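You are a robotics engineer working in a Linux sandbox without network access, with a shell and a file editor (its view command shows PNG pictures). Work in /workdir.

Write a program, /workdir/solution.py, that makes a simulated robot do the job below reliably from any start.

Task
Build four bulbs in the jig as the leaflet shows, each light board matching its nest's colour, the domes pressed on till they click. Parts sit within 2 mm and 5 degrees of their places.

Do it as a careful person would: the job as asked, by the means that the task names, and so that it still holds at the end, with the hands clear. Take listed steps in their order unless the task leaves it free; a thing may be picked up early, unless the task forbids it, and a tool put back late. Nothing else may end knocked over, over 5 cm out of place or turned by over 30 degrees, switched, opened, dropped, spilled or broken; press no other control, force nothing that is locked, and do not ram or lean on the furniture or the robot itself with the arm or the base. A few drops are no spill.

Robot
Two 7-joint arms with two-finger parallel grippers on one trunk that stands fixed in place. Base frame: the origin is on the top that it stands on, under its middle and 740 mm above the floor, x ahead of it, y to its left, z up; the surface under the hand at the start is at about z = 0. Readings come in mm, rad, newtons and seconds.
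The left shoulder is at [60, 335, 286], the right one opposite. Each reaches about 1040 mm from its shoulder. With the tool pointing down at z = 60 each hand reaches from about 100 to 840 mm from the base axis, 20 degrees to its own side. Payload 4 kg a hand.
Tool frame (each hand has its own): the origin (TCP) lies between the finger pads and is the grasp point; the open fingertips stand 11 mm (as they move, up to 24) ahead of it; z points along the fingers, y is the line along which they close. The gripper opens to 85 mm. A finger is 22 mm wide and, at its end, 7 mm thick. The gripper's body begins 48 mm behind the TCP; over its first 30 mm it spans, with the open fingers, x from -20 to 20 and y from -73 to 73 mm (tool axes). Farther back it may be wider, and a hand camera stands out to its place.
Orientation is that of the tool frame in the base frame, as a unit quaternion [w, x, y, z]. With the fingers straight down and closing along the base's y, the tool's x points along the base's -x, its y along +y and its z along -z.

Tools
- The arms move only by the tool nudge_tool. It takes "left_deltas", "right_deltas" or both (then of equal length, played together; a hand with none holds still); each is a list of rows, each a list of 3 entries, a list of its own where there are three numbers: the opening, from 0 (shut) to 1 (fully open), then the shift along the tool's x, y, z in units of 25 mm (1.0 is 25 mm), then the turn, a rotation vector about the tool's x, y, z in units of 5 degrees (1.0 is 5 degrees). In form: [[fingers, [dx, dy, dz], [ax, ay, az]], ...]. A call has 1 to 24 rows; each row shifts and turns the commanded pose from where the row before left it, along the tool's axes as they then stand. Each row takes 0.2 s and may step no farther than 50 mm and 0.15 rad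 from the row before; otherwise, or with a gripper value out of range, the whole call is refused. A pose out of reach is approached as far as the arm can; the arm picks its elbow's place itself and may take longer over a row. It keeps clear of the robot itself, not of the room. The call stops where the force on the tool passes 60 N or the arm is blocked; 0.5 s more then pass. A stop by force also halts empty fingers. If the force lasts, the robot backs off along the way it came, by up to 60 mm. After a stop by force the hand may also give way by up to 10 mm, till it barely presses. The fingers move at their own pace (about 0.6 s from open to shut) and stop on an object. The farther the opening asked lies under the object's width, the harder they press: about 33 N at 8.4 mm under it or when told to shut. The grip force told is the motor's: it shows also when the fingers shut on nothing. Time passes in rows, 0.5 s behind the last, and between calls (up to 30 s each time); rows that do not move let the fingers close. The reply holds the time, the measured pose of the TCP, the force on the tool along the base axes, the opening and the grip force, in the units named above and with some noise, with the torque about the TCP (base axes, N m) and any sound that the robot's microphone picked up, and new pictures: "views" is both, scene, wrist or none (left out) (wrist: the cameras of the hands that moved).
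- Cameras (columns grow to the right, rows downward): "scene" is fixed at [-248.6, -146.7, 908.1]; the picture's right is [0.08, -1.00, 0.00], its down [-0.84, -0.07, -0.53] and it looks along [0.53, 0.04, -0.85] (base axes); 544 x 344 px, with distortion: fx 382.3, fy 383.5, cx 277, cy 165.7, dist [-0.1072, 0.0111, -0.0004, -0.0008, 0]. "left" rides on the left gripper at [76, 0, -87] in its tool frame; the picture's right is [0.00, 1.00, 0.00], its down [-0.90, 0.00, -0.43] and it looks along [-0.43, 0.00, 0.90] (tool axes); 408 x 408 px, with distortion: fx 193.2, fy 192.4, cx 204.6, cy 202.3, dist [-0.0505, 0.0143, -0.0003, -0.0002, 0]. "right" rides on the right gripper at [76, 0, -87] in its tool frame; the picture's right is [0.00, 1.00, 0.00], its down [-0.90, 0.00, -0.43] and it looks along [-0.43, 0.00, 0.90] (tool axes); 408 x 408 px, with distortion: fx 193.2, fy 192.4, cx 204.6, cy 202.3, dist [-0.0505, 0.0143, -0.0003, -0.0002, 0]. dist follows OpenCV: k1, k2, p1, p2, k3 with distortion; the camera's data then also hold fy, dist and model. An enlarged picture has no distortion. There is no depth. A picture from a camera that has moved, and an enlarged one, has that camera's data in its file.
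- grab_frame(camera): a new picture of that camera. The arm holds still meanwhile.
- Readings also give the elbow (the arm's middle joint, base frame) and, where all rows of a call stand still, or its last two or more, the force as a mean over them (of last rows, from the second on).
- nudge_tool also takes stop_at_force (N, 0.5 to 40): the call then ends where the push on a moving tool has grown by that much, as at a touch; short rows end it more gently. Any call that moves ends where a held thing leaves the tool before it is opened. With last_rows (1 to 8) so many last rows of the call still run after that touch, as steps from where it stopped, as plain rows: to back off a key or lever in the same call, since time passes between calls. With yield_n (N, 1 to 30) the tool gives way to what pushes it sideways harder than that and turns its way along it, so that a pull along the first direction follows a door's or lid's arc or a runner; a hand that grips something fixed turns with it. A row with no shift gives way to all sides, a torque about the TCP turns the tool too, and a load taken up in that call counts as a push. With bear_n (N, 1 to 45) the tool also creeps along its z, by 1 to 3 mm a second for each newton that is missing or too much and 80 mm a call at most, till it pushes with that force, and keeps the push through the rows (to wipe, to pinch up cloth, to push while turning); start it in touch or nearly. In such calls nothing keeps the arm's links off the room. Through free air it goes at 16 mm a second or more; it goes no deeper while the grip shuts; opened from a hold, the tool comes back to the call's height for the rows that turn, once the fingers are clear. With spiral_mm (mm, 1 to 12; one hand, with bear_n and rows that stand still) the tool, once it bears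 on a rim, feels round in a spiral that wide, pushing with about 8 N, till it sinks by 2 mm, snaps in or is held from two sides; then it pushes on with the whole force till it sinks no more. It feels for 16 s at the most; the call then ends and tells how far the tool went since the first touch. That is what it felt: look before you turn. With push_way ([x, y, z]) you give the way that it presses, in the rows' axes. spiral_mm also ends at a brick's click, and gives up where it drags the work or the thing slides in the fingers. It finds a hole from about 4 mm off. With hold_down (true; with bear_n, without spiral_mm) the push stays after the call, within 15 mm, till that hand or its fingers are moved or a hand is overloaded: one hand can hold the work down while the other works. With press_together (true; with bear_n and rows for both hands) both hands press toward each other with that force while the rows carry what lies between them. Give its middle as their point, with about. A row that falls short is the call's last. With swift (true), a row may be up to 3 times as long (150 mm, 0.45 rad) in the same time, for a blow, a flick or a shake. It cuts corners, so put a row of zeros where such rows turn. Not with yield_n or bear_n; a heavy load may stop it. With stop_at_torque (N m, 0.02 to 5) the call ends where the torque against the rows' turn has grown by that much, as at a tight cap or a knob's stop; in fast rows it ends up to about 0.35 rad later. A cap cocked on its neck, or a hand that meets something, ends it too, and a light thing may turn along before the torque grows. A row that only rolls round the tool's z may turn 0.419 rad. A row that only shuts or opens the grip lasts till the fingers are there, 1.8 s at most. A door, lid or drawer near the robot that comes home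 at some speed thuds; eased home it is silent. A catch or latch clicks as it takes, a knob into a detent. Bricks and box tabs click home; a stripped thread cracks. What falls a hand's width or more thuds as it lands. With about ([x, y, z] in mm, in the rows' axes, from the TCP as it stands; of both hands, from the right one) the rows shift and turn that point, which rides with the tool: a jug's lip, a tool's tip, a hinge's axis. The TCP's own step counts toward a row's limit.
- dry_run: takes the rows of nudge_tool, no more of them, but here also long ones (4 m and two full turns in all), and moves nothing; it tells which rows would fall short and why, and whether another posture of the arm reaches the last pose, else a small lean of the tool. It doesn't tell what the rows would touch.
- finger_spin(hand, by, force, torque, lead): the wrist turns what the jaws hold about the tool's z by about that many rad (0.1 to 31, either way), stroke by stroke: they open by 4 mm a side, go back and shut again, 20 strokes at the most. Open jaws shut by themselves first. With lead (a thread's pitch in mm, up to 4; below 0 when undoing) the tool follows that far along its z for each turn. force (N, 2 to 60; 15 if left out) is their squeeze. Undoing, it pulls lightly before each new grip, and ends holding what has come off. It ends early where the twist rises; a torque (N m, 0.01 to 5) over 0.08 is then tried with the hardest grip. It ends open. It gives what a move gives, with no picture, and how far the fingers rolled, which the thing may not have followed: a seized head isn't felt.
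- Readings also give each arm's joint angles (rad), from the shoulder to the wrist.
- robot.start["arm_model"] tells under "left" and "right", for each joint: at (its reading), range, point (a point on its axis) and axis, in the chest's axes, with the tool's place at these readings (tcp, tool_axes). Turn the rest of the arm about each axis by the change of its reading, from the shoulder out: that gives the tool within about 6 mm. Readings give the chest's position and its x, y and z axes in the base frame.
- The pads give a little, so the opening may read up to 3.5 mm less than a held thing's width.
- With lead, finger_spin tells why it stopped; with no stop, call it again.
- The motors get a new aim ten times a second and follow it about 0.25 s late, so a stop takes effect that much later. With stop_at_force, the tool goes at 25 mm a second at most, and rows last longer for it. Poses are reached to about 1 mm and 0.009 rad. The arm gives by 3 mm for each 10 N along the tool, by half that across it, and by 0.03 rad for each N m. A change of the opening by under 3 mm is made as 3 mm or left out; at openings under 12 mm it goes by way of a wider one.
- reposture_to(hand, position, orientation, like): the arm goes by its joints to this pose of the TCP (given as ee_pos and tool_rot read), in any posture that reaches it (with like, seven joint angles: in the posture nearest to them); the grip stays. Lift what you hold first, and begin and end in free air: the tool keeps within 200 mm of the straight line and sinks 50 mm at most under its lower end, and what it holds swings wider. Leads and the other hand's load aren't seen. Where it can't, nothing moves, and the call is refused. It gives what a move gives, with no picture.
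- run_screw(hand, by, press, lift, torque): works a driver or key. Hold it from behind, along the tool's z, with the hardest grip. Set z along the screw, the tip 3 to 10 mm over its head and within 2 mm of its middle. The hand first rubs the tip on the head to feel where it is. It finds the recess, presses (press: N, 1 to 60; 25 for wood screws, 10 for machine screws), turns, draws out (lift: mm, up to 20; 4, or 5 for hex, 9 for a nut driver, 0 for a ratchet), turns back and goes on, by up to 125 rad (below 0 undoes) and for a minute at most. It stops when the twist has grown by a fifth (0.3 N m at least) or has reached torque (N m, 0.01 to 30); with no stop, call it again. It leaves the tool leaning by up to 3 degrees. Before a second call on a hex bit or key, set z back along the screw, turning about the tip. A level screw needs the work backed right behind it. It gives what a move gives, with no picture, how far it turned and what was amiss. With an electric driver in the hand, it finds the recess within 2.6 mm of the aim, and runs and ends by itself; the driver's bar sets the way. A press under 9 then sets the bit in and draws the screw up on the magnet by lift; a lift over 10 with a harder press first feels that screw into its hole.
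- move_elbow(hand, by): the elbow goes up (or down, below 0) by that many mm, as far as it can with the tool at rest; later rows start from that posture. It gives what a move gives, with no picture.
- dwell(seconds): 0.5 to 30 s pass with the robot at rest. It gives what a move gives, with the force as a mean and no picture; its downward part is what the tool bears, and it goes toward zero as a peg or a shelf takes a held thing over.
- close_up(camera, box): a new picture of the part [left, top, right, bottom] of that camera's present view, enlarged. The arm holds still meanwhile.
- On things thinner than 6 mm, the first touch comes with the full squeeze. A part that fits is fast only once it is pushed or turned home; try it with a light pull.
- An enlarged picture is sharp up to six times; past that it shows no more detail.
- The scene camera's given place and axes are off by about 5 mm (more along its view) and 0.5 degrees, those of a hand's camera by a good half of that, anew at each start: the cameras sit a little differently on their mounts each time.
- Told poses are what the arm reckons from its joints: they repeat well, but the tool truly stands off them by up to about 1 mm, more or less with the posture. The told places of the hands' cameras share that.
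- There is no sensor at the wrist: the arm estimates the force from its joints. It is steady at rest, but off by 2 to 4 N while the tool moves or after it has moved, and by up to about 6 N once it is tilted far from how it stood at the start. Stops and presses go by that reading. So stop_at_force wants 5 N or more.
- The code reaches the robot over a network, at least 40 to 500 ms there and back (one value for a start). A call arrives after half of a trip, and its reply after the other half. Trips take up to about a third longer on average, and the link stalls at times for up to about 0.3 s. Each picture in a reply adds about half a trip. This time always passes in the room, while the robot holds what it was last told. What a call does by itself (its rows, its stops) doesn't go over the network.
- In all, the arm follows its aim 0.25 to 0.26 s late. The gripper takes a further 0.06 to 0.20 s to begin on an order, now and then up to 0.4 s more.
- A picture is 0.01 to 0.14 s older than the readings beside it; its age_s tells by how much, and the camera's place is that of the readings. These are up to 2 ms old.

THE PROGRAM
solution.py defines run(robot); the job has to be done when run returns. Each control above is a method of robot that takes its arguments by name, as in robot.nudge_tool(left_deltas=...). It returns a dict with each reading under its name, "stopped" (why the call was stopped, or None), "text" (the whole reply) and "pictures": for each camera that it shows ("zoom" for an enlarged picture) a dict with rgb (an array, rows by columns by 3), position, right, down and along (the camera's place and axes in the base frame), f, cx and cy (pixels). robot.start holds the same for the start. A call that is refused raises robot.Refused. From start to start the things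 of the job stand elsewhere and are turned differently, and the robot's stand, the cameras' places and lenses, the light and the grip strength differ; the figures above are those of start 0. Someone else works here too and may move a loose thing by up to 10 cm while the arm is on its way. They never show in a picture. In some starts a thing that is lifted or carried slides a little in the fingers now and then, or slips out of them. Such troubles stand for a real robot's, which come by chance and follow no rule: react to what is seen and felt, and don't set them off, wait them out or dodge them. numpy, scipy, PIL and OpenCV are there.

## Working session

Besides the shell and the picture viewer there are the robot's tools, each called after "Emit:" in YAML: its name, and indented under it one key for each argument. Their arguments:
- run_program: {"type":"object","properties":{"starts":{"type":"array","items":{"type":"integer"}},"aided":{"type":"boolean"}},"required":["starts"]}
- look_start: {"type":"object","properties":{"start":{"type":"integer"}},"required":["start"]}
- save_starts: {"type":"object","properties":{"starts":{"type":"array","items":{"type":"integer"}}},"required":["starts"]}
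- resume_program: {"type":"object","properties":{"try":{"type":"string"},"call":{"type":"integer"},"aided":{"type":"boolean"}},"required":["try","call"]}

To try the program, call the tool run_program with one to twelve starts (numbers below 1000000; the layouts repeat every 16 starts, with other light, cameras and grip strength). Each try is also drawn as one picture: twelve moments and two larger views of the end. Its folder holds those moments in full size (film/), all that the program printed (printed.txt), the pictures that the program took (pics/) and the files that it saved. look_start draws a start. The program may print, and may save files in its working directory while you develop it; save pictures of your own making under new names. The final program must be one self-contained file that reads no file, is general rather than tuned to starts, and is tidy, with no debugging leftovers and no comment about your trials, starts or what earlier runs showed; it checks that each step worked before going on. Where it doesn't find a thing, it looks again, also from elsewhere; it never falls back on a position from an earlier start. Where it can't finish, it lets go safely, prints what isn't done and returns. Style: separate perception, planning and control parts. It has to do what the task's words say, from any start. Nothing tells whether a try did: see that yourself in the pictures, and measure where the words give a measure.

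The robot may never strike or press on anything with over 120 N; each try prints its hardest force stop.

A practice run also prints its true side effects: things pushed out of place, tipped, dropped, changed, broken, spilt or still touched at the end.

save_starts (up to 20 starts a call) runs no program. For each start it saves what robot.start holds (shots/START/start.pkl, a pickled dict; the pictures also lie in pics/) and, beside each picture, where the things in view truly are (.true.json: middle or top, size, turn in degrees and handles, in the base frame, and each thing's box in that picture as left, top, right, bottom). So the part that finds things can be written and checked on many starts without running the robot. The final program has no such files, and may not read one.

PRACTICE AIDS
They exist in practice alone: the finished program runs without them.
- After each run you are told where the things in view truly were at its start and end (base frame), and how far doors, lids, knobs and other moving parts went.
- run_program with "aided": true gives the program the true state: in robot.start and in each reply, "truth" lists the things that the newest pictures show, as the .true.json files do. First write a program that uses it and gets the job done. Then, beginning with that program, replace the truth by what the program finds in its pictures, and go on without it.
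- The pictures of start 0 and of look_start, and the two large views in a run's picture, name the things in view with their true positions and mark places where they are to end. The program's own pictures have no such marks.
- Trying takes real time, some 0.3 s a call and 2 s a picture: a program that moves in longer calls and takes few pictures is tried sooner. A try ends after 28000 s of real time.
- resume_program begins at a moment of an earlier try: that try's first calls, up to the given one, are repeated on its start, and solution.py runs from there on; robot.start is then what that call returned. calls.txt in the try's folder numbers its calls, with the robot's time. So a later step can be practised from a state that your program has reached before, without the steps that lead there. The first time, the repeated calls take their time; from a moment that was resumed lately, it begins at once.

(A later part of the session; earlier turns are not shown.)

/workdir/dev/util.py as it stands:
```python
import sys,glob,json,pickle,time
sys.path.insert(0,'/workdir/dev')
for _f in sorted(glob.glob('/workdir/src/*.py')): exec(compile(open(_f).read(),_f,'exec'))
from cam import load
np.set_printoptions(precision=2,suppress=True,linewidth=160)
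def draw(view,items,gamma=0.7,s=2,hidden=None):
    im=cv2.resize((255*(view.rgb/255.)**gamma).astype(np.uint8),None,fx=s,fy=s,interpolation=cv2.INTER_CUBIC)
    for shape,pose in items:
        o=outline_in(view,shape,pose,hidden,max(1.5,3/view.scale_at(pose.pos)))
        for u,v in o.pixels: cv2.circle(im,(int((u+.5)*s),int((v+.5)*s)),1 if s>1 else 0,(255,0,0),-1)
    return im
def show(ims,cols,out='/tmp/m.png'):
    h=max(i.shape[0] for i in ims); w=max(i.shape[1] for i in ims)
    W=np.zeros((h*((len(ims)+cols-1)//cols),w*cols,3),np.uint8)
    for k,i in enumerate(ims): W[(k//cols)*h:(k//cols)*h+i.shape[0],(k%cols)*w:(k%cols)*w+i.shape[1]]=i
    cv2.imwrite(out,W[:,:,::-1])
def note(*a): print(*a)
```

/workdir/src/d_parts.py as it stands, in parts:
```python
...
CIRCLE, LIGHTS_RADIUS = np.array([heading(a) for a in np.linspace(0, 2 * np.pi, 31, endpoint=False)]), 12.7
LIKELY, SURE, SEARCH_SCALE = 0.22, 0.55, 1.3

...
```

```bash
cd /workdir && export OMP_NUM_THREADS=1 && sed -i 's/^LIKELY, SURE, SEARCH_SCALE = 0.22,/LIKELY, SURE, SEARCH_SCALE = 0.27,/' src/d_parts.py && cat src/f_kin.py | sed -n '1,172p' && cat dev/fake.py
```

```text
# ======================================================================================
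# Planning: kinematics and clearances
# ======================================================================================

WRIST_TO_TCP = 310.0
TUCKED = np.array([0, 0, 0, 0.7, 0, 1.85, 0])


class Kinematics:
    """One arm's joints, for many postures at a time."""

    def __init__(self, model, chest):
        self.axes = unit(np.array(model["axis"], float))
        self.points = np.array(model["point"], float) + chest
        self.at = np.array(model["at"], float)
        self.limits = np.array(model["range"], float)
        self.tool = Pose(np.array(model["tcp"], float) + chest, np.array(model["tool_axes"], float).T)
        self.skews = [np.cross(np.eye(3), axis) for axis in self.axes]
        self.sense = np.sign(self.axes[0, 2])

    def forward(self, joints):
        """TCP places, tool axes, and a point and the direction of each joint's axis."""
        joints = np.atleast_2d(joints)
        rot, shift = np.tile(np.eye(3), (len(joints), 1, 1)), np.zeros((len(joints), 3))
        points, axes = np.empty((2, len(joints), 7, 3))
        for i, (skew, point) in enumerate(zip(self.skews, self.points)):
            points[:, i], axes[:, i] = rot @ point + shift, rot @ self.axes[i]
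            angle = (joints[:, i] - self.at[i])[:, None, None]
            rot = rot @ (np.eye(3) + np.sin(angle) * skew + (1 - np.cos(angle)) * (skew @ skew))
            shift = points[:, i] - rot @ point
        return rot @ self.tool.pos + shift, rot @ self.tool.rot, points, axes

    def pose(self, joints):
        pos, rot, _, _ = self.forward(joints)
        return Pose(pos[0], Rotation.from_matrix(rot[0]).as_matrix())

    def step(self, joints, pos, rot, free=np.ones(7)):
        """The least joint motion toward the tool poses, as the arm itself makes it; and the miss."""
        now, axes_now, points, axes = self.forward(joints)
        jacobian = np.concatenate([np.cross(axes, now[:, None] - points) / 1000, axes], 2) * free[:, None]
        twist = Rotation.from_matrix(rot @ axes_now.transpose(0, 2, 1)).as_rotvec()
        error = np.concatenate([(pos - now) / 1000, twist], 1)
        square = jacobian.transpose(0, 2, 1) @ jacobian + 1e-5 * np.eye(6)
        change = (jacobian @ np.linalg.solve(square, error[..., None]))[..., 0]
        change /= np.maximum(1, np.abs(change).max(1, keepdims=True) / 0.4)
        return joints + change, np.linalg.norm(error, axis=1)

    def solve(self, pos, rot, swivel):
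        """Elbow-up postures that reach the poses with the third joint at swivel, and whose each one is."""
        reach = pos - WRIST_TO_TCP * rot[:, :, 2] - self.points[0]
        joints = np.tile([0, 0.5, 0, 1.7, 0, 0.94, 0], (len(pos), 1))
        joints[:, 0] = self.sense * np.arctan2(reach[:, 1], reach[:, 0])
        seed = self.forward(joints)[1]
        joints[:, 6] = self.sense * (np.arctan2(rot[:, 1, 1], rot[:, 0, 1])
                                     - np.arctan2(seed[:, 1, 1], seed[:, 0, 1]))
        for i in range(15):
            joints[:, 2] = swivel * min(1, i / 7)
            joints, miss = self.step(joints, pos, rot, np.array([1, 1, 0, 1, 1, 1, 1.0]))
        flipped = joints * [1, 1, 1, 1, 1, -1, 1] + [0, 0, 0, 0, np.pi, 0, np.pi]
        joints, index = wrap(np.vstack([joints, flipped])), np.tile(np.arange(len(pos)), 2)
        fine = (miss[index] < 1e-3) & self.allows(joints) & (np.abs(joints[:, 4]) < 2.3)
        return joints[fine], index[fine]

    def follow(self, joints, start, end, rot):
        """The postures after straight tool moves, and which of them stay within the joints' ranges."""
        fine = np.ones(len(joints), bool)
        for share in (0.2, 0.4, 0.6, 0.8, 1, 1, 1):
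            joints, miss = self.step(joints, start + share * (end - start), rot)
            fine &= self.allows(joints)
        return joints, fine & (miss < 1e-3)

    def within(self, joints, margin):
        return ((joints > self.limits[:, 0] + margin) & (joints < self.limits[:, 1] - margin)).all(1)

    def allows(self, joints):
        """Which postures are fit for tool moves: off the joints' stops, and neither elbow nor wrist straight."""
        margin = np.array([0.1, 0.1, 0.1, 0.05, 0.1, 0.08, 0.12])
        return self.within(joints, margin) & (joints[:, 3] > 0.35) & (np.abs(joints[:, 5]) > 0.2)

    def links(self, joints):
        """Spheres (x, y, z, radius) round the upper arm and the forearm."""
        points = self.forward(joints)[2]
        shoulder, elbow, wrist = points[:, 1], points[:, 3], points[:, 5]
        chain = [(shoulder + s * (elbow - shoulder), r) for s, r in zip(np.linspace(0, 1, 8), UPPER_ARM_RADII)]
        chain += [(elbow + s * (wrist - elbow), 52) for s in np.linspace(0, 1, 7)[1:]]
        return np.stack([np.column_stack([p, np.full(len(p), r)]) for p, r in chain], 1)

    def spheres(self, joints):
        """Spheres round the whole arm in one posture."""
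        hand = np.vstack([HAND_SPHERES, (0, -30, -20, 40), (0, 30, -20, 40)])
        return np.vstack([self.links(joints)[0], place_spheres(hand, *self.forward(joints)[:2])[0]])


UPPER_ARM_RADII = (62, 58, 52, 50, 50, 52, 58, 60)


def finger_spheres(opening):
    """Points and spheres (x, y, z, radius) that outline the fingers, in the tool frame."""
    half, tip = opening / 2, fingertip_reach(opening)
    finger = [(x, half + y, tip - back, 0) for x in (-11, 0, 11)
              for y, back in ((0, 0), (7, 0), (0, 12), (8, 12), (0, 24), (10, 24))]
    knuckle = np.array([half + 18, tip - 50])
    hinge = np.array([55, -66 - opening / 5])
    for x in (-6, 6):
        finger += [(x, half + 9, tip - 35, 9), (x, *knuckle, 13), (x, *(knuckle + hinge) / 2, 14), (x, *hinge, 16)]
    finger = np.array(finger, float)
    return np.vstack([finger, finger * [1, -1, 1, 1]])


HAND_SPHERES = np.array(
    [(0, y, -69, 22) for y in (-22, 0, 22)] + [(0, 0, -112, 41), (0, 0, -148, 42)]
    + [(0, 0, z, 47) for z in (-185, -225, -265)] + [(81, 0, -94, 23), (52, 0, -110, 12), (-46, 0, -97, 25)]
    + [(58, y, -150, 21) for y in (-28, 0, 28)], float)


def part_spheres(part):
    """Points round a part's rims, as spheres without a radius."""
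    points = part.pose.apply(rim_points(part.kind, 8))
    return np.column_stack([points, np.zeros(len(points))])


def place_spheres(spheres, pos, rot):
    centres = np.einsum("nij,sj->nsi", rot, spheres[:, :3]) + pos[:, None]
    return np.concatenate([centres, np.broadcast_to(spheres[:, 3:], centres.shape[:2] + (1,))], 2)


def gap_between(spheres, others):
    """For each posture, the least gap between two sets of spheres."""
    apart = np.linalg.norm(spheres[..., None, :3] - others[..., None, :, :3], axis=-1)
    return (apart - spheres[..., None, 3] - others[..., None, :, 3]).min((-1, -2))


class Room:
    """The room round one arm, as a share of the margins wanted: 0 is a touch, 1 is enough."""
    HAND_MARGIN, LINK_MARGIN = 20.0, 50.0

    def __init__(self, bench, kinematics, other_arm, opening, spare=(), floor=None, load=None):
        """Without a floor the fingers may come close to things, as they have to in a grasp."""
        self.bench, self.kinematics, self.other_arm, self.floor = bench, kinematics, other_arm, floor
        self.things = [part for part in bench.parts + bench.built if part not in spare]
        self.fingers = finger_spheres(opening)
        if load:
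            self.fingers = np.vstack([self.fingers, part_spheres(load)])

    def gap(self, spheres, floor):
        points = spheres[..., :3]
        gaps = np.minimum(self.bench.to_tall(points), points[..., 2] - floor)
        low = points[..., 2] - spheres[..., 3] < 140
        if low.any():
            near = points[low]
            things = [part.distance(near) for part in self.things
                      if to_box(part.middle, near.min(0), near.max(0)) < 110]
            gaps[low] = np.minimum.reduce([gaps[low], self.bench.to_jig(near), self.bench.to_tray(near)] + things)
        return (gaps - spheres[..., 3]).min(-1)

    def for_hand(self, pos, rot):
        fingers, hand = place_spheres(self.fingers, pos, rot), place_spheres(HAND_SPHERES, pos, rot)
        if self.floor is None:
            return np.minimum(self.gap(fingers, -np.inf) / 8, self.gap(hand, 0.0) / self.HAND_MARGIN)
        return np.minimum(self.gap(fingers, self.floor), self.gap(hand, self.floor)) / self.HAND_MARGIN

    def for_links(self, joints):
        links = self.kinematics.links(joints)
        hand = place_spheres(HAND_SPHERES, *self.kinematics.forward(joints)[:2])
        return np.minimum.reduce([
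            self.gap(links[:, 3:], self.floor or 0.0), gap_between(hand, links[:, :6]) + 25,
            gap_between(np.hstack([links[:, 3:], hand]), self.other_arm) - 15]) / self.LINK_MARGIN

    def for_arm(self, joints):
        return np.minimum(self.for_links(joints), self.for_hand(*self.kinematics.forward(joints)[:2]))


"""Kinematic stand-in for the robot, with perception replaced by the truth: tests planning and the job's logic."""
exec(open('/workdir/dev/util.py').read())
import copy,os
B=pickle.load(open('/tmp/bench.pkl','rb')); PP={k:o for k,o,t in pickle.load(open('/tmp/parts.pkl','rb'))}; TOP=pickle.load(open('/tmp/top.pkl','rb'))
KEY={k%16:k for k in B}; DEV={}; LOG=[]
def note(*a): LOG.append(' '.join(str(x) for x in a))
ALLT={"housing":(0,74,180),"driver":(0,90),"sink":(0,90,180),"board":(0,133,180),"dome":(0,180)}
class Fake:
    class Refused(Exception): pass
    def __init__(s,n,p_move=0.,p_slip=0.,odd=None):
        s.rng=np.random.default_rng(n); k=KEY[n%16]; s.p_move,s.p_slip=p_move,p_slip
        real=os.path.exists(f'/workdir/shots/{n}/start.pkl'); st=pickle.load(open(f'/workdir/shots/{n if real else n%16}/start.pkl','rb')); s.kin={}; s.q={}; s.aim={}; s.w={'left':85.,'right':85.}; s.held={'left':None,'right':None}
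        s.mount={}
        for a in('left','right'):
            kin=s.kin[a]=Kinematics(st['arm_model'][a],np.array(st['chest position'])); q=np.array([st[a+'_joint angles']]); p=kin.pose(q[0])
            s.mount[a]=p.inverse()@camera_frame(st['pictures'][a])
            sh=s.rng.uniform(-1,1,3)*[70,60,0]; sh[2]=s.rng.uniform(255,355)-p.pos[2]
            if (p.pos+sh)@[.707,.707,0]>430: sh[:2]=0
            if real: sh*=0
            q,ok=kin.follow(q,p.pos[None],p.pos[None]+sh,p.rot[None]); s.q[a]=q[0]; s.aim[a]=kin.pose(q[0])
            st['pictures'][a]=dict(st['pictures'][a],**s.cam(a))
        b=s.b=Bench([s.kin[a].points[0][:2] for a in('right','left')],**{m:Pose(*v) for m,v in B[k].items()}); b.top=TOP[k]
        parts=[Part(kind,Pose(pos,rot),col,sc) for _,kind,col,pos,rot,sc in PP[k]]
        b.parts=[p for kind in HOLDS for p in [q for q in parts if q.kind==kind and not (q.kind=='driver' and q.lying) and not(k==30 and q.kind=='housing' and q.lying and q.middle[0]<50 and q.middle[1]<-180)][:4]]
        s.nests=nest_row(*b.jig.pos[:2],np.arctan2(b.jig.rot[1,0],b.jig.rot[0,0])); b.nests=[Nest(p,c) for p,c in zip(s.nests,['orange']*2+['blue']*2)]
        s.clock=0; s.worst=(99,''); s.events=[]; s.start={**st,**s.read()}
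    def cam(s,a):
        c=s.kin[a].pose(s.q[a])@s.mount[a]; return dict(position=c.pos,right=c.rot[:,0],down=c.rot[:,1],along=c.rot[:,2])
    def read(s):
        r={'stopped':None,'clock':getattr(s,'clock',0)}
        for a in s.q:
            p=s.kin[a].pose(s.q[a]); r.update({a+'_ee_pos':p.pos,a+'_tool_rot':np.roll(Rotation.from_matrix(p.rot).as_quat(),1),a+'_joint angles':s.q[a].copy(),a+'_width':s.w[a],a+'_force':np.zeros(3),a+'_grip_force':0.})
        return r
    def check(s,a,qs,what):
        o='left' if a=='right' else 'right'
        room=Room(s.b,s.kin[a],s.kin[o].spheres(s.q[o]),s.w[a],floor=0.,load=s.held[a])
        pos,rot=s.kin[a].forward(qs)[:2]
        g={'links':room.for_links(qs).min()*50,'hand':room.gap(place_spheres(HAND_SPHERES,pos,rot),0.).min()}
        if what=='swing': g['fingers']=room.gap(place_spheres(room.fingers,pos,rot),0.).min()
        m=min(g,key=g.get)
        if g[m]<s.worst[0]: s.worst=(round(float(g[m])),f'{a} {m} {what} t{s.clock:.0f}')
    def scatter(s,part,near,lo,hi,tilt):
        for _ in range(500):
            xy=near*[1,1,0]+s.rng.uniform(lo,hi)*heading(s.rng.uniform(0,7)); p=Part(part.kind,resting_pose(part.kind,np.radians(tilt),s.rng.uniform(0,7)).shifted(xy),part.colour,.6)
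            pts=part_spheres(p)[:,:3]
            if min([s.b.to_tall(pts).min(),s.b.to_jig(pts).min(),s.b.to_tray(pts).min()]+[o.distance(pts).min() for o in s.b.parts+s.b.built])>3 and xy@[.707,.707,0]>-230 and xy@[.707,-.707,0]<820: return p
    def nudge_tool(s,left_deltas=None,right_deltas=None,**o):
        a='left' if left_deltas else 'right'; qs=[]; heard=None
        for f,d,r in left_deltas or right_deltas:
            assert np.linalg.norm(d)<=2 and np.linalg.norm(r)*np.radians(5)<=.15
            s.aim[a]=t=s.aim[a]@Pose(np.array(d)*25,turn(np.radians(r)*5)); q=s.q[a][None]
            for _ in range(3): q,m=s.kin[a].step(q,t.pos[None],t.rot[None])
            s.q[a]=q[0]; qs.append(q[0]); s.clock+=.2; w=f*85; tool=s.kin[a].pose(q[0])
            if s.held[a] and w>s.held[a].hold.width:
                p=s.held[a].carried_by(tool); s.held[a]=None
                n=[n for n in s.b.nests if flat_distance(n.pose.pos,p.middle)<5]
                if n:
                    assert len(n[0].holds)==STEPS.index(p.kind) and p.tilt<.05 and p.colour in(None,n[0].colour); p.pose=n[0].pose.shifted(SEATS[p.kind].base*UP); n[0].holds[p.kind]=p
                else:
                    T=SET_DOWN_TILTS[p.kind]; t0=min(T,key=lambda t:abs(t-np.degrees(p.tilt))); s.b.parts.append(settled(p,np.radians(T[t0]))); s.events.append(f'{p.kind}>{t0}')
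            if not s.held[a] and w<s.w[a]:
                for p in list(s.b.parts):
                    h=hold_for(p)
                    if np.linalg.norm(tool.local(p.pose.apply(h.pinch*UP))-[0,0,15])<14 and w<h.width:
                        s.b.parts.remove(p)
                        if s.rng.random()<s.p_move and p.upright: s.b.parts.append(s.scatter(p,p.middle,60,100,0)); s.events.append(f'mv {p.kind}{s.b.parts[-1].middle[:2].round()}')
                        else: s.held[a]=as_load(p,tool)
            s.w[a]=s.held[a].hold.width if s.held[a] else w
            if not s.held[a] and o.get('stop_at_force'):
                for n in s.b.nests:
                    k=list(n.holds)[-1:]; top=n.pose.pos+(SEATS[k[0]].top+(k[0]=='dome')*2+fingertip_reach(w))*UP if k else None
                    if k and abs(w-SEATS[k[0]].spread)<1 and flat_distance(tool.pos,top)<3 and tool.pos[2]<top[2]:
                        for _ in range(3): q,m=s.kin[a].step(q,top[None],t.rot[None])
                        s.q[a]=q[0]; s.aim[a]=s.kin[a].pose(q[0]); return {**s.read(),'stopped':'touch'}
            if w<1 and any('dome' in n.holds and np.linalg.norm(tool.pos-n.pose.pos-124*UP)<1 for n in s.b.nests): heard='snap'
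        s.check(a,np.array(qs),'glide'); s.clock+=.7
        return {**s.read(),'heard':heard}
    def reposture_to(s,hand,position,orientation,like):
        a=hand; like=np.array(like); s.check(a,np.linspace(s.q[a],like,25),'swing'); s.clock+=np.abs(like-s.q[a])[:6].max()/.3+1
        mid=s.kin[a].pose((s.q[a]+like)/2).pos
        s.aim[a]=t=Pose(np.array(position),Rotation.from_quat(np.roll(orientation,-1)).as_matrix()); q=like[None]
        for _ in range(3): q,m=s.kin[a].step(q,t.pos[None],t.rot[None])
        s.q[a]=q[0]
        if s.held[a] and s.rng.random()<s.p_slip:
            p=s.held[a]; s.held[a]=None; s.w[a]-=8; t=s.rng.choice(ALLT[p.kind]); s.b.parts.append(s.scatter(p,mid,0,150,t)); s.events.append(f'slip {p.kind}{t}{s.b.parts[-1].middle[:2].round()}')
        return s.read()
    def close_up(s,camera,box):
        L=s.start['pictures'][camera]; z=408/(box[2]-box[0]); s.clock+=.5
        return {**s.read(),'pictures':{'zoom':dict(rgb=np.zeros((408,408,3),np.uint8),f=L['f']*z,cx=(L['cx']-box[0])*z,cy=(L['cy']-box[1])*z,**s.cam(camera))}}
def _vinit(self,picture,correction=None):
    self.picture=picture; self.rgb=picture['rgb']; self.focal=picture['f']; self.centre=np.array([picture['cx'],picture['cy']]); self.told=self.camera=camera_frame(picture); self.cover=None
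View.__init__=_vinit
def table_tint(v): return 0.
def sort_colours(v,t): return v
def find_bench(views,b):
    t=DEV['rb'].b; b.leaflet,b.wall,b.jig,b.tray,b.top=t.leaflet,t.wall,t.jig,t.tray,t.top
def calibrate(views,nests): return Pose(np.zeros(3),np.eye(3)),DEV['rb'].nests,0.1
def label_colour(v,j,k): return DEV['rb'].b.nests[k].colour
def visible(v,p):
    return v.camera.local(p.middle)[2]>50 and v.inside(v.project(p.middle),10) and (DEV['rb'].b.to_tall(np.linspace(v.camera.pos,p.middle,40))>0).all() and not v.cover(part_spheres(p)[:,:3]).mean()>.5
def overview(v,b): return v
def parts_in(v,r,b): return [copy.copy(p) for p in DEV['rb'].b.parts if visible(v,p)]
def shows_gone(v,p): return visible(v,p) and not any(flat_distance(p.middle,o.middle)<15 for o in DEV['rb'].b.parts)
def fit_held(v,p,t,*a): return p.pose
def fit_seat(v,n,h): return n.pose
def shows_seated(v,p): return True
exec(open('/workdir/dev/fake_more.py').read())
def one(args):
    n,pm,ps=args; LOG.clear(); rb=DEV['rb']=Fake(n,pm,ps); t=time.time()
    import io,contextlib,traceback
    with contextlib.redirect_stdout(io.StringIO()):
        try: run(rb)
        except Exception: LOG.append('SETBACK CRASH '+traceback.format_exc()[-700:])
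    open(f'/tmp/fake_{n}.log','w').write('\n'.join(LOG))
    done=[len(x.holds) for x in rb.b.nests]
    import collections
    bad=dict(collections.Counter(l[:700 if 'CRASH' in l else 60] for l in LOG if l.startswith(('SETBACK','NO CARRY')) and "isn't in the" not in l and 'no way to grasp' not in l))
    return f"{n} {'OK' if done==[5]*4 else done} {rb.clock:.0f}s cpu {time.time()-t:.0f} worst {rb.worst} {' '.join(rb.events)[:300]} {bad or ''}"
if __name__=='__main__':
    import multiprocessing as mp
    pm,ps=float(sys.argv[1]),float(sys.argv[2]); ns=eval(sys.argv[3])
    with mp.Pool(2) as Q:
        for r in Q.imap(one,[(n,pm,ps) for n in ns]): print(r,flush=True)
```

```bash
cd /workdir; ls src dev; wc -l src/*; cat dev/build.sh; cat dev/z_dev.py
```

```text
dev:
base.py
build.sh
cam.py
crops.py
data.py
ed.py
fake.py
fake_more.py
k2.py
kin.py
mont.py
pm.py
rect.py
rp.py
src_v1
stats.py
t1.py
t2.py
t_bench.py
t_class.py
t_class2.py
t_class3.py
t_held.py
t_held2.py
t_held3.py
t_hollow.py
t_hollow2.py
t_hous.py
t_hover.py
t_like.py
t_odd.py
t_parts.py
t_path.py
t_placed.py
t_plan.py
t_ref.py
t_shape.py
t_start.py
t_stock.py
t_tray.py
t_why.py
truth.py
util.py
v_hover.py
v_seed.py
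x_drop.py
x_phys.py
x_press.py
x_survey.py
z_dev.py
z_press.py

src:
a_head.py
b_models.py
c_fit.py
d_bench.py
d_parts.py
e_close.py
f_kin.py
g_plan.py
h_arm.py
i_job.py
   114 src/a_head.py
   277 src/b_models.py
   179 src/c_fit.py
   161 src/d_bench.py
   205 src/d_parts.py
   126 src/e_close.py
   172 src/f_kin.py
   412 src/g_plan.py
   149 src/h_arm.py
   401 src/i_job.py
  2196 total
#!/bin/bash
# usage: build.sh [extra files]  -> solution.py
cd /workdir; cat src/*.py "$@" | python3 -c "import sys; sys.stdout.write(sys.stdin.read().rstrip()+'\n')" > solution.py; python3 -m py_compile solution.py && wc -l solution.py


DEV = {}
cv2.setNumThreads(1)
np.set_printoptions(precision=1, suppress=True, linewidth=200)
import time as _time, resource as _res
_T0 = _time.time()


def note(*a):
    job = DEV.get("job")
    line = f"{job.arms[0].readings['clock']:.0f} " + " ".join(str(x) for x in a) if job else ""
    with open("log.txt", "a") as f:
        f.write(line + "\n")
    if job and ("SETBACK" in line or "NO CARRY" in line or a[0] == "end"):
        print(line, f"[real {_time.time() - _T0:.0f}" + (f" cpu {_time.process_time():.0f} MB {_res.getrusage(0).ru_maxrss // 1024}]" if a[0] == "end" else "]"))


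import pickle as _pickle
_picture = Arm.picture
_count = [0]


def _logged_picture(self, box):
    view = _picture(self, box)
    _count[0] += 1
    pack = lambda p: p and (p.pos.copy(), p.rot.copy())
    part = lambda p: p and (p.kind, pack(p.pose), p.colour, p.score)
    b = DEV["job"].bench
    with open("views.pkl", "ab") as f:
        _pickle.dump(dict(n=_count[0], clock=self.readings["clock"], side=self.side, tool=pack(self.pose), width=self.width,
                          correction=pack(self.correction), tint=self.tint, load=part(self.load), told=pack(view.told),
                          parts=[part(p) for p in b.parts], top=b.top, truth=self.readings.get('truth'), tumbled=set(b.tumbled),
                          fixed={n: pack(getattr(b, n)) for n in ("leaflet", "wall", "jig", "tray")},
                          nests=[(pack(n.pose), n.colour, [part(p) for p in n.holds.values()]) for n in b.nests]), f)
    note(f"  pic {_count[0]}")
    return view


Arm.picture = _logged_picture
```

```bash
cd /workdir; cat src/a_head.py src/b_models.py
```

```text
"""Builds four bulbs in the jig, step by step as the leaflet shows.

The file has five parts: models of the things, perception, planning, control and the job itself.
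Lengths are in mm, angles in rad, forces in N; places are in the base frame unless said otherwise.
"""
import itertools
from contextlib import suppress
from dataclasses import dataclass, field, replace
from functools import cached_property

import cv2
import numpy as np
from scipy.ndimage import binary_fill_holes
from scipy.optimize import least_squares
from scipy.sparse.csgraph import dijkstra
from scipy.spatial.transform import Rotation

# ======================================================================================
# Geometry
# ======================================================================================

X, Y, UP = np.eye(3)
TOOL_DOWN = np.diag([-1.0, 1.0, -1.0])


class Setback(Exception):
    """A step didn't work; the job goes on with another try."""


class Lost(Setback):
    """A part isn't where it was thought to be."""

    def __init__(self, part, message):
        super().__init__(message)
        self.part = part


class Dropped(Lost):
    """The fingers are empty, though they should hold a part."""


def unit(v):
    return v / np.maximum(np.linalg.norm(v, axis=-1, keepdims=True), 1e-12)


def wrap(angle):
    return (angle + np.pi) % (2 * np.pi) - np.pi


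def turn(rotvec):
    return Rotation.from_rotvec(rotvec).as_matrix()


def heading(angle):
    return np.array([np.cos(angle), np.sin(angle), 0.0])


def angle_between(a, b):
    return float(np.arccos(np.clip(unit(a) @ unit(b), -1, 1)))


def turn_onto(a, b):
    """The smallest rotation that takes direction a to direction b."""
    return turn(unit(np.cross(a, b) + 1e-12 * X) * angle_between(a, b))


def tool_axes(yaw, pitch=0.0):
    """Tool axes for a hand whose camera looks toward the heading yaw; pitch lifts the fingertips that way."""
    return turn(yaw * UP) @ TOOL_DOWN @ turn(-pitch * Y)


def flat_distance(a, b):
    return float(np.linalg.norm((a - b)[:2]))


@dataclass
class Pose:
    """A frame: its origin, and its axes as the columns of rot."""
    pos: np.ndarray
    rot: np.ndarray

    def __matmul__(self, other):
        return Pose(self.apply(other.pos), self.rot @ other.rot)

    def apply(self, points):
        return points @ self.rot.T + self.pos

    def local(self, points):
        return (points - self.pos) @ self.rot

    def inverse(self):
        return Pose(-self.pos @ self.rot, self.rot.T)

    def shifted(self, by):
        return Pose(self.pos + by, self.rot)

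    @property
    def axis(self):
        return self.rot[:, 2]


def differ(a, b, distance, angle):
    """Whether two poses are farther apart, or more turned, than this."""
    return np.linalg.norm(a.pos - b.pos) > distance or Rotation.from_matrix(a.rot.T @ b.rot).magnitude() > angle


def standing(x, y, z=0.0, angle=0.0):
    return Pose(np.array([x, y, z], float), turn(angle * UP))


def grid(*axes):
    return np.stack(np.meshgrid(*axes), -1).reshape(-1, len(axes)).astype(float)


# ======================================================================================
# Models of the things
# ======================================================================================

class Shape:
    """A round body, given by the (radius, height) outline of its half section, anticlockwise.

    Above the height round_to the outline only bounds the body, and gives no edges.
    """
    CELL = 0.25

    def __init__(self, outline, creases=(), round_to=np.inf):
        self.outline, self.round_to = np.array(outline, float), round_to
        self.creases = np.array(creases, float).reshape(-1, 2)
        self.radius, self.height = self.outline.max(0)
        mirrored = self.outline * [-1, 1]
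        width = int((self.radius + 2) / self.CELL)
        solid = np.zeros((int((self.height + 4) / self.CELL), 2 * width), np.uint8)
        for half in (self.outline, mirrored):
            cv2.fillPoly(solid, [np.round((half + [0, 2]) / self.CELL + [width, 0]).astype(np.int32)], 1)
        self.solid = cv2.erode(solid, np.ones((3, 3), np.uint8))[:, width:].astype(bool)

    def contains(self, points):
        row = np.round((points[..., 2] + 2) / self.CELL).astype(int).clip(0, self.solid.shape[0] - 1)
        col = np.round(np.hypot(points[..., 0], points[..., 1]) / self.CELL).astype(int)
        return self.solid[row, col.clip(0, self.solid.shape[1] - 1)]

    def edges(self, eye, spacing):
        """Points and directions of the creases and outlines that are seen from eye (own frame)."""
        points, directions = [], []
        side = np.diff(self.outline, axis=0)
        length = np.linalg.norm(side, axis=1)
        normal = side[:, ::-1] * [1, -1] / length[:, None]
        level = (normal * (self.outline[:-1] - [0, eye[2]])).sum(1)
        away, bearing = np.hypot(eye[0], eye[1]) + 1e-9, np.arctan2(eye[1], eye[0])

        def add_ring(radius, height, between=None):
            phi = np.linspace(-np.pi, np.pi, max(8, int(2 * np.pi * radius / spacing)), endpoint=False)
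            if between:
                facing = [normal[k, 0] * away * np.cos(phi) > level[k] for k in between]
                phi = phi[facing[0] != facing[1]]
            c, s = np.cos(phi + bearing), np.sin(phi + bearing)
            points.append(np.stack([radius * c, radius * s, height + 0 * c], 1))
            directions.append(np.stack([-s, c, 0 * c], 1))

        for radius, height in self.creases:
            add_ring(radius, height)
        for k in range(1, len(side)):
            if not (np.abs(self.creases - self.outline[k]).sum(1) < 0.1).any():
                add_ring(*self.outline[k], between=(k - 1, k))
        for k in np.flatnonzero((normal[:, 0] > 0.05) & (np.abs(level) < np.abs(normal[:, 0]) * away)):
            count = max(1, int(length[k] / spacing))
            along = self.outline[k] + side[k] * (np.arange(count)[:, None] + 0.5) / count
            for sign in (-1, 1):
                out = heading(bearing + sign * np.arccos(level[k] / (normal[k, 0] * away)))
                points.append(along[:, :1] * out + along[:, 1:] * UP)
                directions.append(np.tile(unit(side[k, 0] * out + side[k, 1] * UP), (count, 1)))
        points, directions = np.vstack(points), np.vstack(directions)
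        sight = unit(eye - points)
        hidden = self.contains(points[:, None] + sight[:, None] * np.arange(0.8, 70, 0.8)[:, None]).any(1)
        keep = ~hidden & (np.abs((sight * directions).sum(1)) < 0.97) & (points[:, 2] <= self.round_to)
        return points[keep], directions[keep]


def dome_outline():
    arc = np.radians(np.arange(0, 91, 7.5))
    return [(0, 30), (23.5, 20), (23.5, 0), (26.5, 0), (27.2, 8.3), *zip(27.5 * np.cos(arc), 16.6 + 27.9 * np.sin(arc))]


SHAPES = {
    "nest": Shape([(13.5, 0), (19, 0), (19, 22), (15, 22), (13.5, 20), (13.5, 0)],
                  [(19, 22), (15, 22), (13.5, 20)]),
    "housing": Shape([(0, 0), (4, 0), (11.7, 6), (11.7, 25.7), (13.5, 25.8), (17.5, 36), (26, 53), (26, 56), (23.1, 56),
                      (23.1, 61.2), (22.4, 62), (21.3, 62), (20.5, 61.2), (20.5, 56), (17.5, 56),
                      (10.5, 26), (10.5, 14), (0, 14)],
                     [(13.5, 25.8), (26, 56), (22.4, 62), (21.3, 62), (20.5, 56), (17.5, 56)]),
    "driver": Shape([(0, 0), (7.7, 0), (9.9, 2.2), (9.9, 29.3), (8.6, 30), (8.6, 39), (0, 39)], [(9.9, 29.3)], 29.5),
    "sink": Shape([(0, 9), (17.5, 9), (17.5, 0), (19, 0), (20, 13.7), (18.6, 13.7), (17.5, 12.3), (17.5, 11), (0, 11)],
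                  [(17.5, 9), (17.5, 0), (19, 0), (20, 13.7), (18.6, 13.7), (17.5, 11)]),
    "board": Shape([(0, 0), (16.9, 0), (16.9, 1.4), (6.9, 1.4), (6.9, 12.2), (6.2, 12.9), (0, 12.9)],
                   [(16.9, 1.4), (6.2, 12.9), (6.9, 1.4)]),
    "dome": Shape(dome_outline(), [(23.5, 0), (26.5, 0)]),
}

# Tilts, in degrees, at which the parts are laid out, and at which they can come to rest after a fall.
SUPPLIED_TILTS = {"housing": (0, 63, 74), "driver": (0,), "sink": (0,), "board": (0,), "dome": (0,)}
RESTING_TILTS = {"housing": (0, 63, 74, 180), "driver": (0, 90), "sink": (0, 90, 180), "board": (0, 133, 180),
                 "dome": (0, 160, 180)}

NEST_FLOOR, NEST_PITCH = 10.0, 80.0
JIG_PLATE, LABEL_OFFSET = ((-170, -52), (170, 32)), -38.0
TRAY_PLATE, TRAY_FLOOR, TRAY_TOP = ((-74, -74), (74, 74)), 6.0, 24.0
LEAFLET_WIDTH, LEAFLET_TOP, LEAFLET_DEPTH = 420.0, (149.0, 257.0), 175.0
FINGER_HALF_WIDTH, FULL_OPENING = 11.0, 85.0


def fingertip_reach(opening):
    """How far the fingertips stand ahead of the TCP."""
    return 24.0 - 57.0 + np.sqrt(57.0 ** 2 - (opening / 2 - 5.8) ** 2)


def rim_points(kind, count):
    """Points on the rims that span a part, in its own frame."""
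    outline = SHAPES[kind].outline
    rims = outline[cv2.convexHull(outline.astype(np.float32), returnPoints=False)[:, 0]]
    return np.array([r * heading(a) + z * UP for r, z in rims for a in np.arange(count) * 2 * np.pi / count])


RIMS = {kind: rim_points(kind, 16) for kind in RESTING_TILTS}


def resting_pose(kind, tilt, yaw):
    """How a part lies on a level top, tilted toward the heading yaw, with its middle over the origin."""
    rot = turn(yaw * UP) @ turn(tilt * Y)
    pos = -rot[:, 2] * SHAPES[kind].height / 2
    pos[2] = -(RIMS[kind] @ rot[2]).min()
    return Pose(pos, rot)


def to_box(points, low, high):
    beyond = np.maximum(np.array(low) - points, points - np.array(high))
    return np.linalg.norm(np.maximum(beyond, 0), axis=-1) + np.minimum(beyond.max(-1), 0)


def to_cylinder(points, radius, bottom, top):
    section = np.stack([np.hypot(points[..., 0], points[..., 1]), points[..., 2]], -1)
    return to_box(section, (-radius, bottom), (radius, top))


def to_rod(points, start, end, radius):
    start, along = np.array(start, float), np.subtract(end, start)
    share = np.clip((points - start) @ along / (along @ along), 0, 1)
    return np.linalg.norm(points - start - share[..., None] * along, axis=-1) - radius


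def to_trunk(points):
    """Distance to the robot's trunk: a foot, a bracket, a leaning mast and its head."""
    return np.minimum.reduce([
        to_cylinder(points, 52, -50, 47), to_cylinder(points, 42, 0, 90),
        to_box(points, (-116, -29, 82), (80, 29, 110)),
        to_rod(points, (0, 0, 107), (-112, 0, 830), 21), to_rod(points, (-108, -40, 840), (-108, 40, 840), 80)])


def to_leaflet(points):
    back, top = LEAFLET_TOP
    front = points[..., 1:] @ unit(np.array([-top, back]))
    bounds = to_box(points, (-LEAFLET_WIDTH / 2, -5, -50), (LEAFLET_WIDTH / 2, LEAFLET_DEPTH, top + 5))
    return np.maximum(front, bounds)


def to_tray(points):
    (left, near), (right, far) = TRAY_PLATE
    return np.minimum(to_box(points, (left, near, -50), (right, far, TRAY_FLOOR)),
                      to_cylinder(np.abs(points) - [40, 40, 0], 19.5, -50, TRAY_TOP))


def to_jig(points):
    (left, near), (right, far) = JIG_PLATE
    folded = points.copy()
    folded[..., 0] = np.abs(np.abs(points[..., 0]) - NEST_PITCH) - NEST_PITCH / 2
    return np.minimum(to_box(points, (left, near, -50), (right, far, NEST_FLOOR)),
                      to_cylinder(folded, 19, 0, NEST_FLOOR + SHAPES["nest"].height))


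@dataclass(eq=False)
class Part:
    kind: str
    pose: Pose
    colour: str = None
    score: float = 0.0

    @property
    def middle(self):
        return self.pose.apply(SHAPES[self.kind].height / 2 * UP)

    @property
    def bulk(self):
        return self.pose.apply(0.65 * SHAPES[self.kind].height * UP)

    @property
    def tilt(self):
        return angle_between(self.pose.axis, UP)

    @property
    def upright(self):
        return self.tilt < 0.1

    @property
    def lying(self):
        return np.sin(self.tilt) > 0.1

    @property
    def upside_down(self):
        return self.tilt > 1.9

    def distance(self, points):
        local, shape = self.pose.local(points), SHAPES[self.kind]
        if self.kind == "housing":
            return np.minimum.reduce([to_cylinder(local, 26, 44, 62), to_cylinder(local, 21.5, 30, 44),
                                      to_cylinder(local, 15.5, 0, 30)])
        if self.kind == "dome":
            return np.maximum(to_rod(local, (0, 0, 0), (0, 0, 17), 27.5), -local[..., 2])
        if self.kind == "board":
            return np.minimum(to_cylinder(local, 17, 0, 2), to_cylinder(local, 7, 0, shape.height))
        return to_cylinder(local, shape.radius, 0, shape.height + (self.kind == "driver"))


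def settled(part, tilt, floor=0.0):
    """The part after it has come to rest at this tilt."""
    pose = resting_pose(part.kind, tilt, np.arctan2(part.pose.axis[1], part.pose.axis[0]))
    return Part(part.kind, pose.shifted(part.middle * [1, 1, 0] + floor * UP), part.colour, score=1.0)


@dataclass(eq=False)
class Nest:
    """A nest, the parts that it holds by their kinds, and the last of them while that is yet to be checked."""
    pose: Pose
    colour: str
    holds: dict = field(default_factory=dict)
    unchecked: Part = None

    def put(self, part):
        self.holds[part.kind] = self.unchecked = part

    def strike_off(self):
        del self.holds[self.unchecked.kind]
        self.unchecked = None


@dataclass
class Bench:
    """What is known of the bench. The y axes of wall and leaflet point into them; top outlines the table."""
    columns: list
    leaflet: Pose = None
    wall: Pose = None
    jig: Pose = None
    tray: Pose = None
    top: np.ndarray = field(default_factory=lambda: np.zeros((0, 2), np.float32))
    nests: list = field(default_factory=list)
    parts: list = field(default_factory=list)
    tumbled: set = field(default_factory=set)

    @property
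    def built(self):
        return [part for nest in self.nests for part in nest.holds.values()]

    def lacks(self, kind):
        return any(kind not in nest.holds for nest in self.nests)

    def to_tall(self, points):
        """Distance to the trunk, the arms' columns, the leaflet and the wall."""
        distances = [to_trunk(points)] + [to_cylinder(points - [x, y, 0], 52, -50, 290) for x, y in self.columns]
        if self.leaflet:
            distances += [to_leaflet(self.leaflet.local(points)), -self.wall.local(points)[..., 1]]
        return np.minimum.reduce(distances)

    def to_jig(self, points):
        return to_jig(self.jig.local(points)) if self.jig else np.full(points.shape[:-1], np.inf)

    def to_tray(self, points):
        return to_tray(self.tray.local(points)) if self.tray else np.full(points.shape[:-1], np.inf)

    def from_edge(self, points):
        """How far points lie inside the table's outline."""
        return np.array([cv2.pointPolygonTest(self.top, (float(x), float(y)), True) for x, y, _ in points])

    def floor_at(self, point):
        """The height of the level top under a point."""
        under = point * [1, 1, 0] - 20 * UP
        return TRAY_FLOOR if self.to_tray(under) < -8 else NEST_FLOOR if self.to_jig(under) < -4 else 0.0

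    def stack_under(self, part):
        """The built parts that a loose one lies on."""
        return [built for nest in self.nests for built in nest.holds.values()
                if flat_distance(nest.pose.pos, part.middle) < 20]
```

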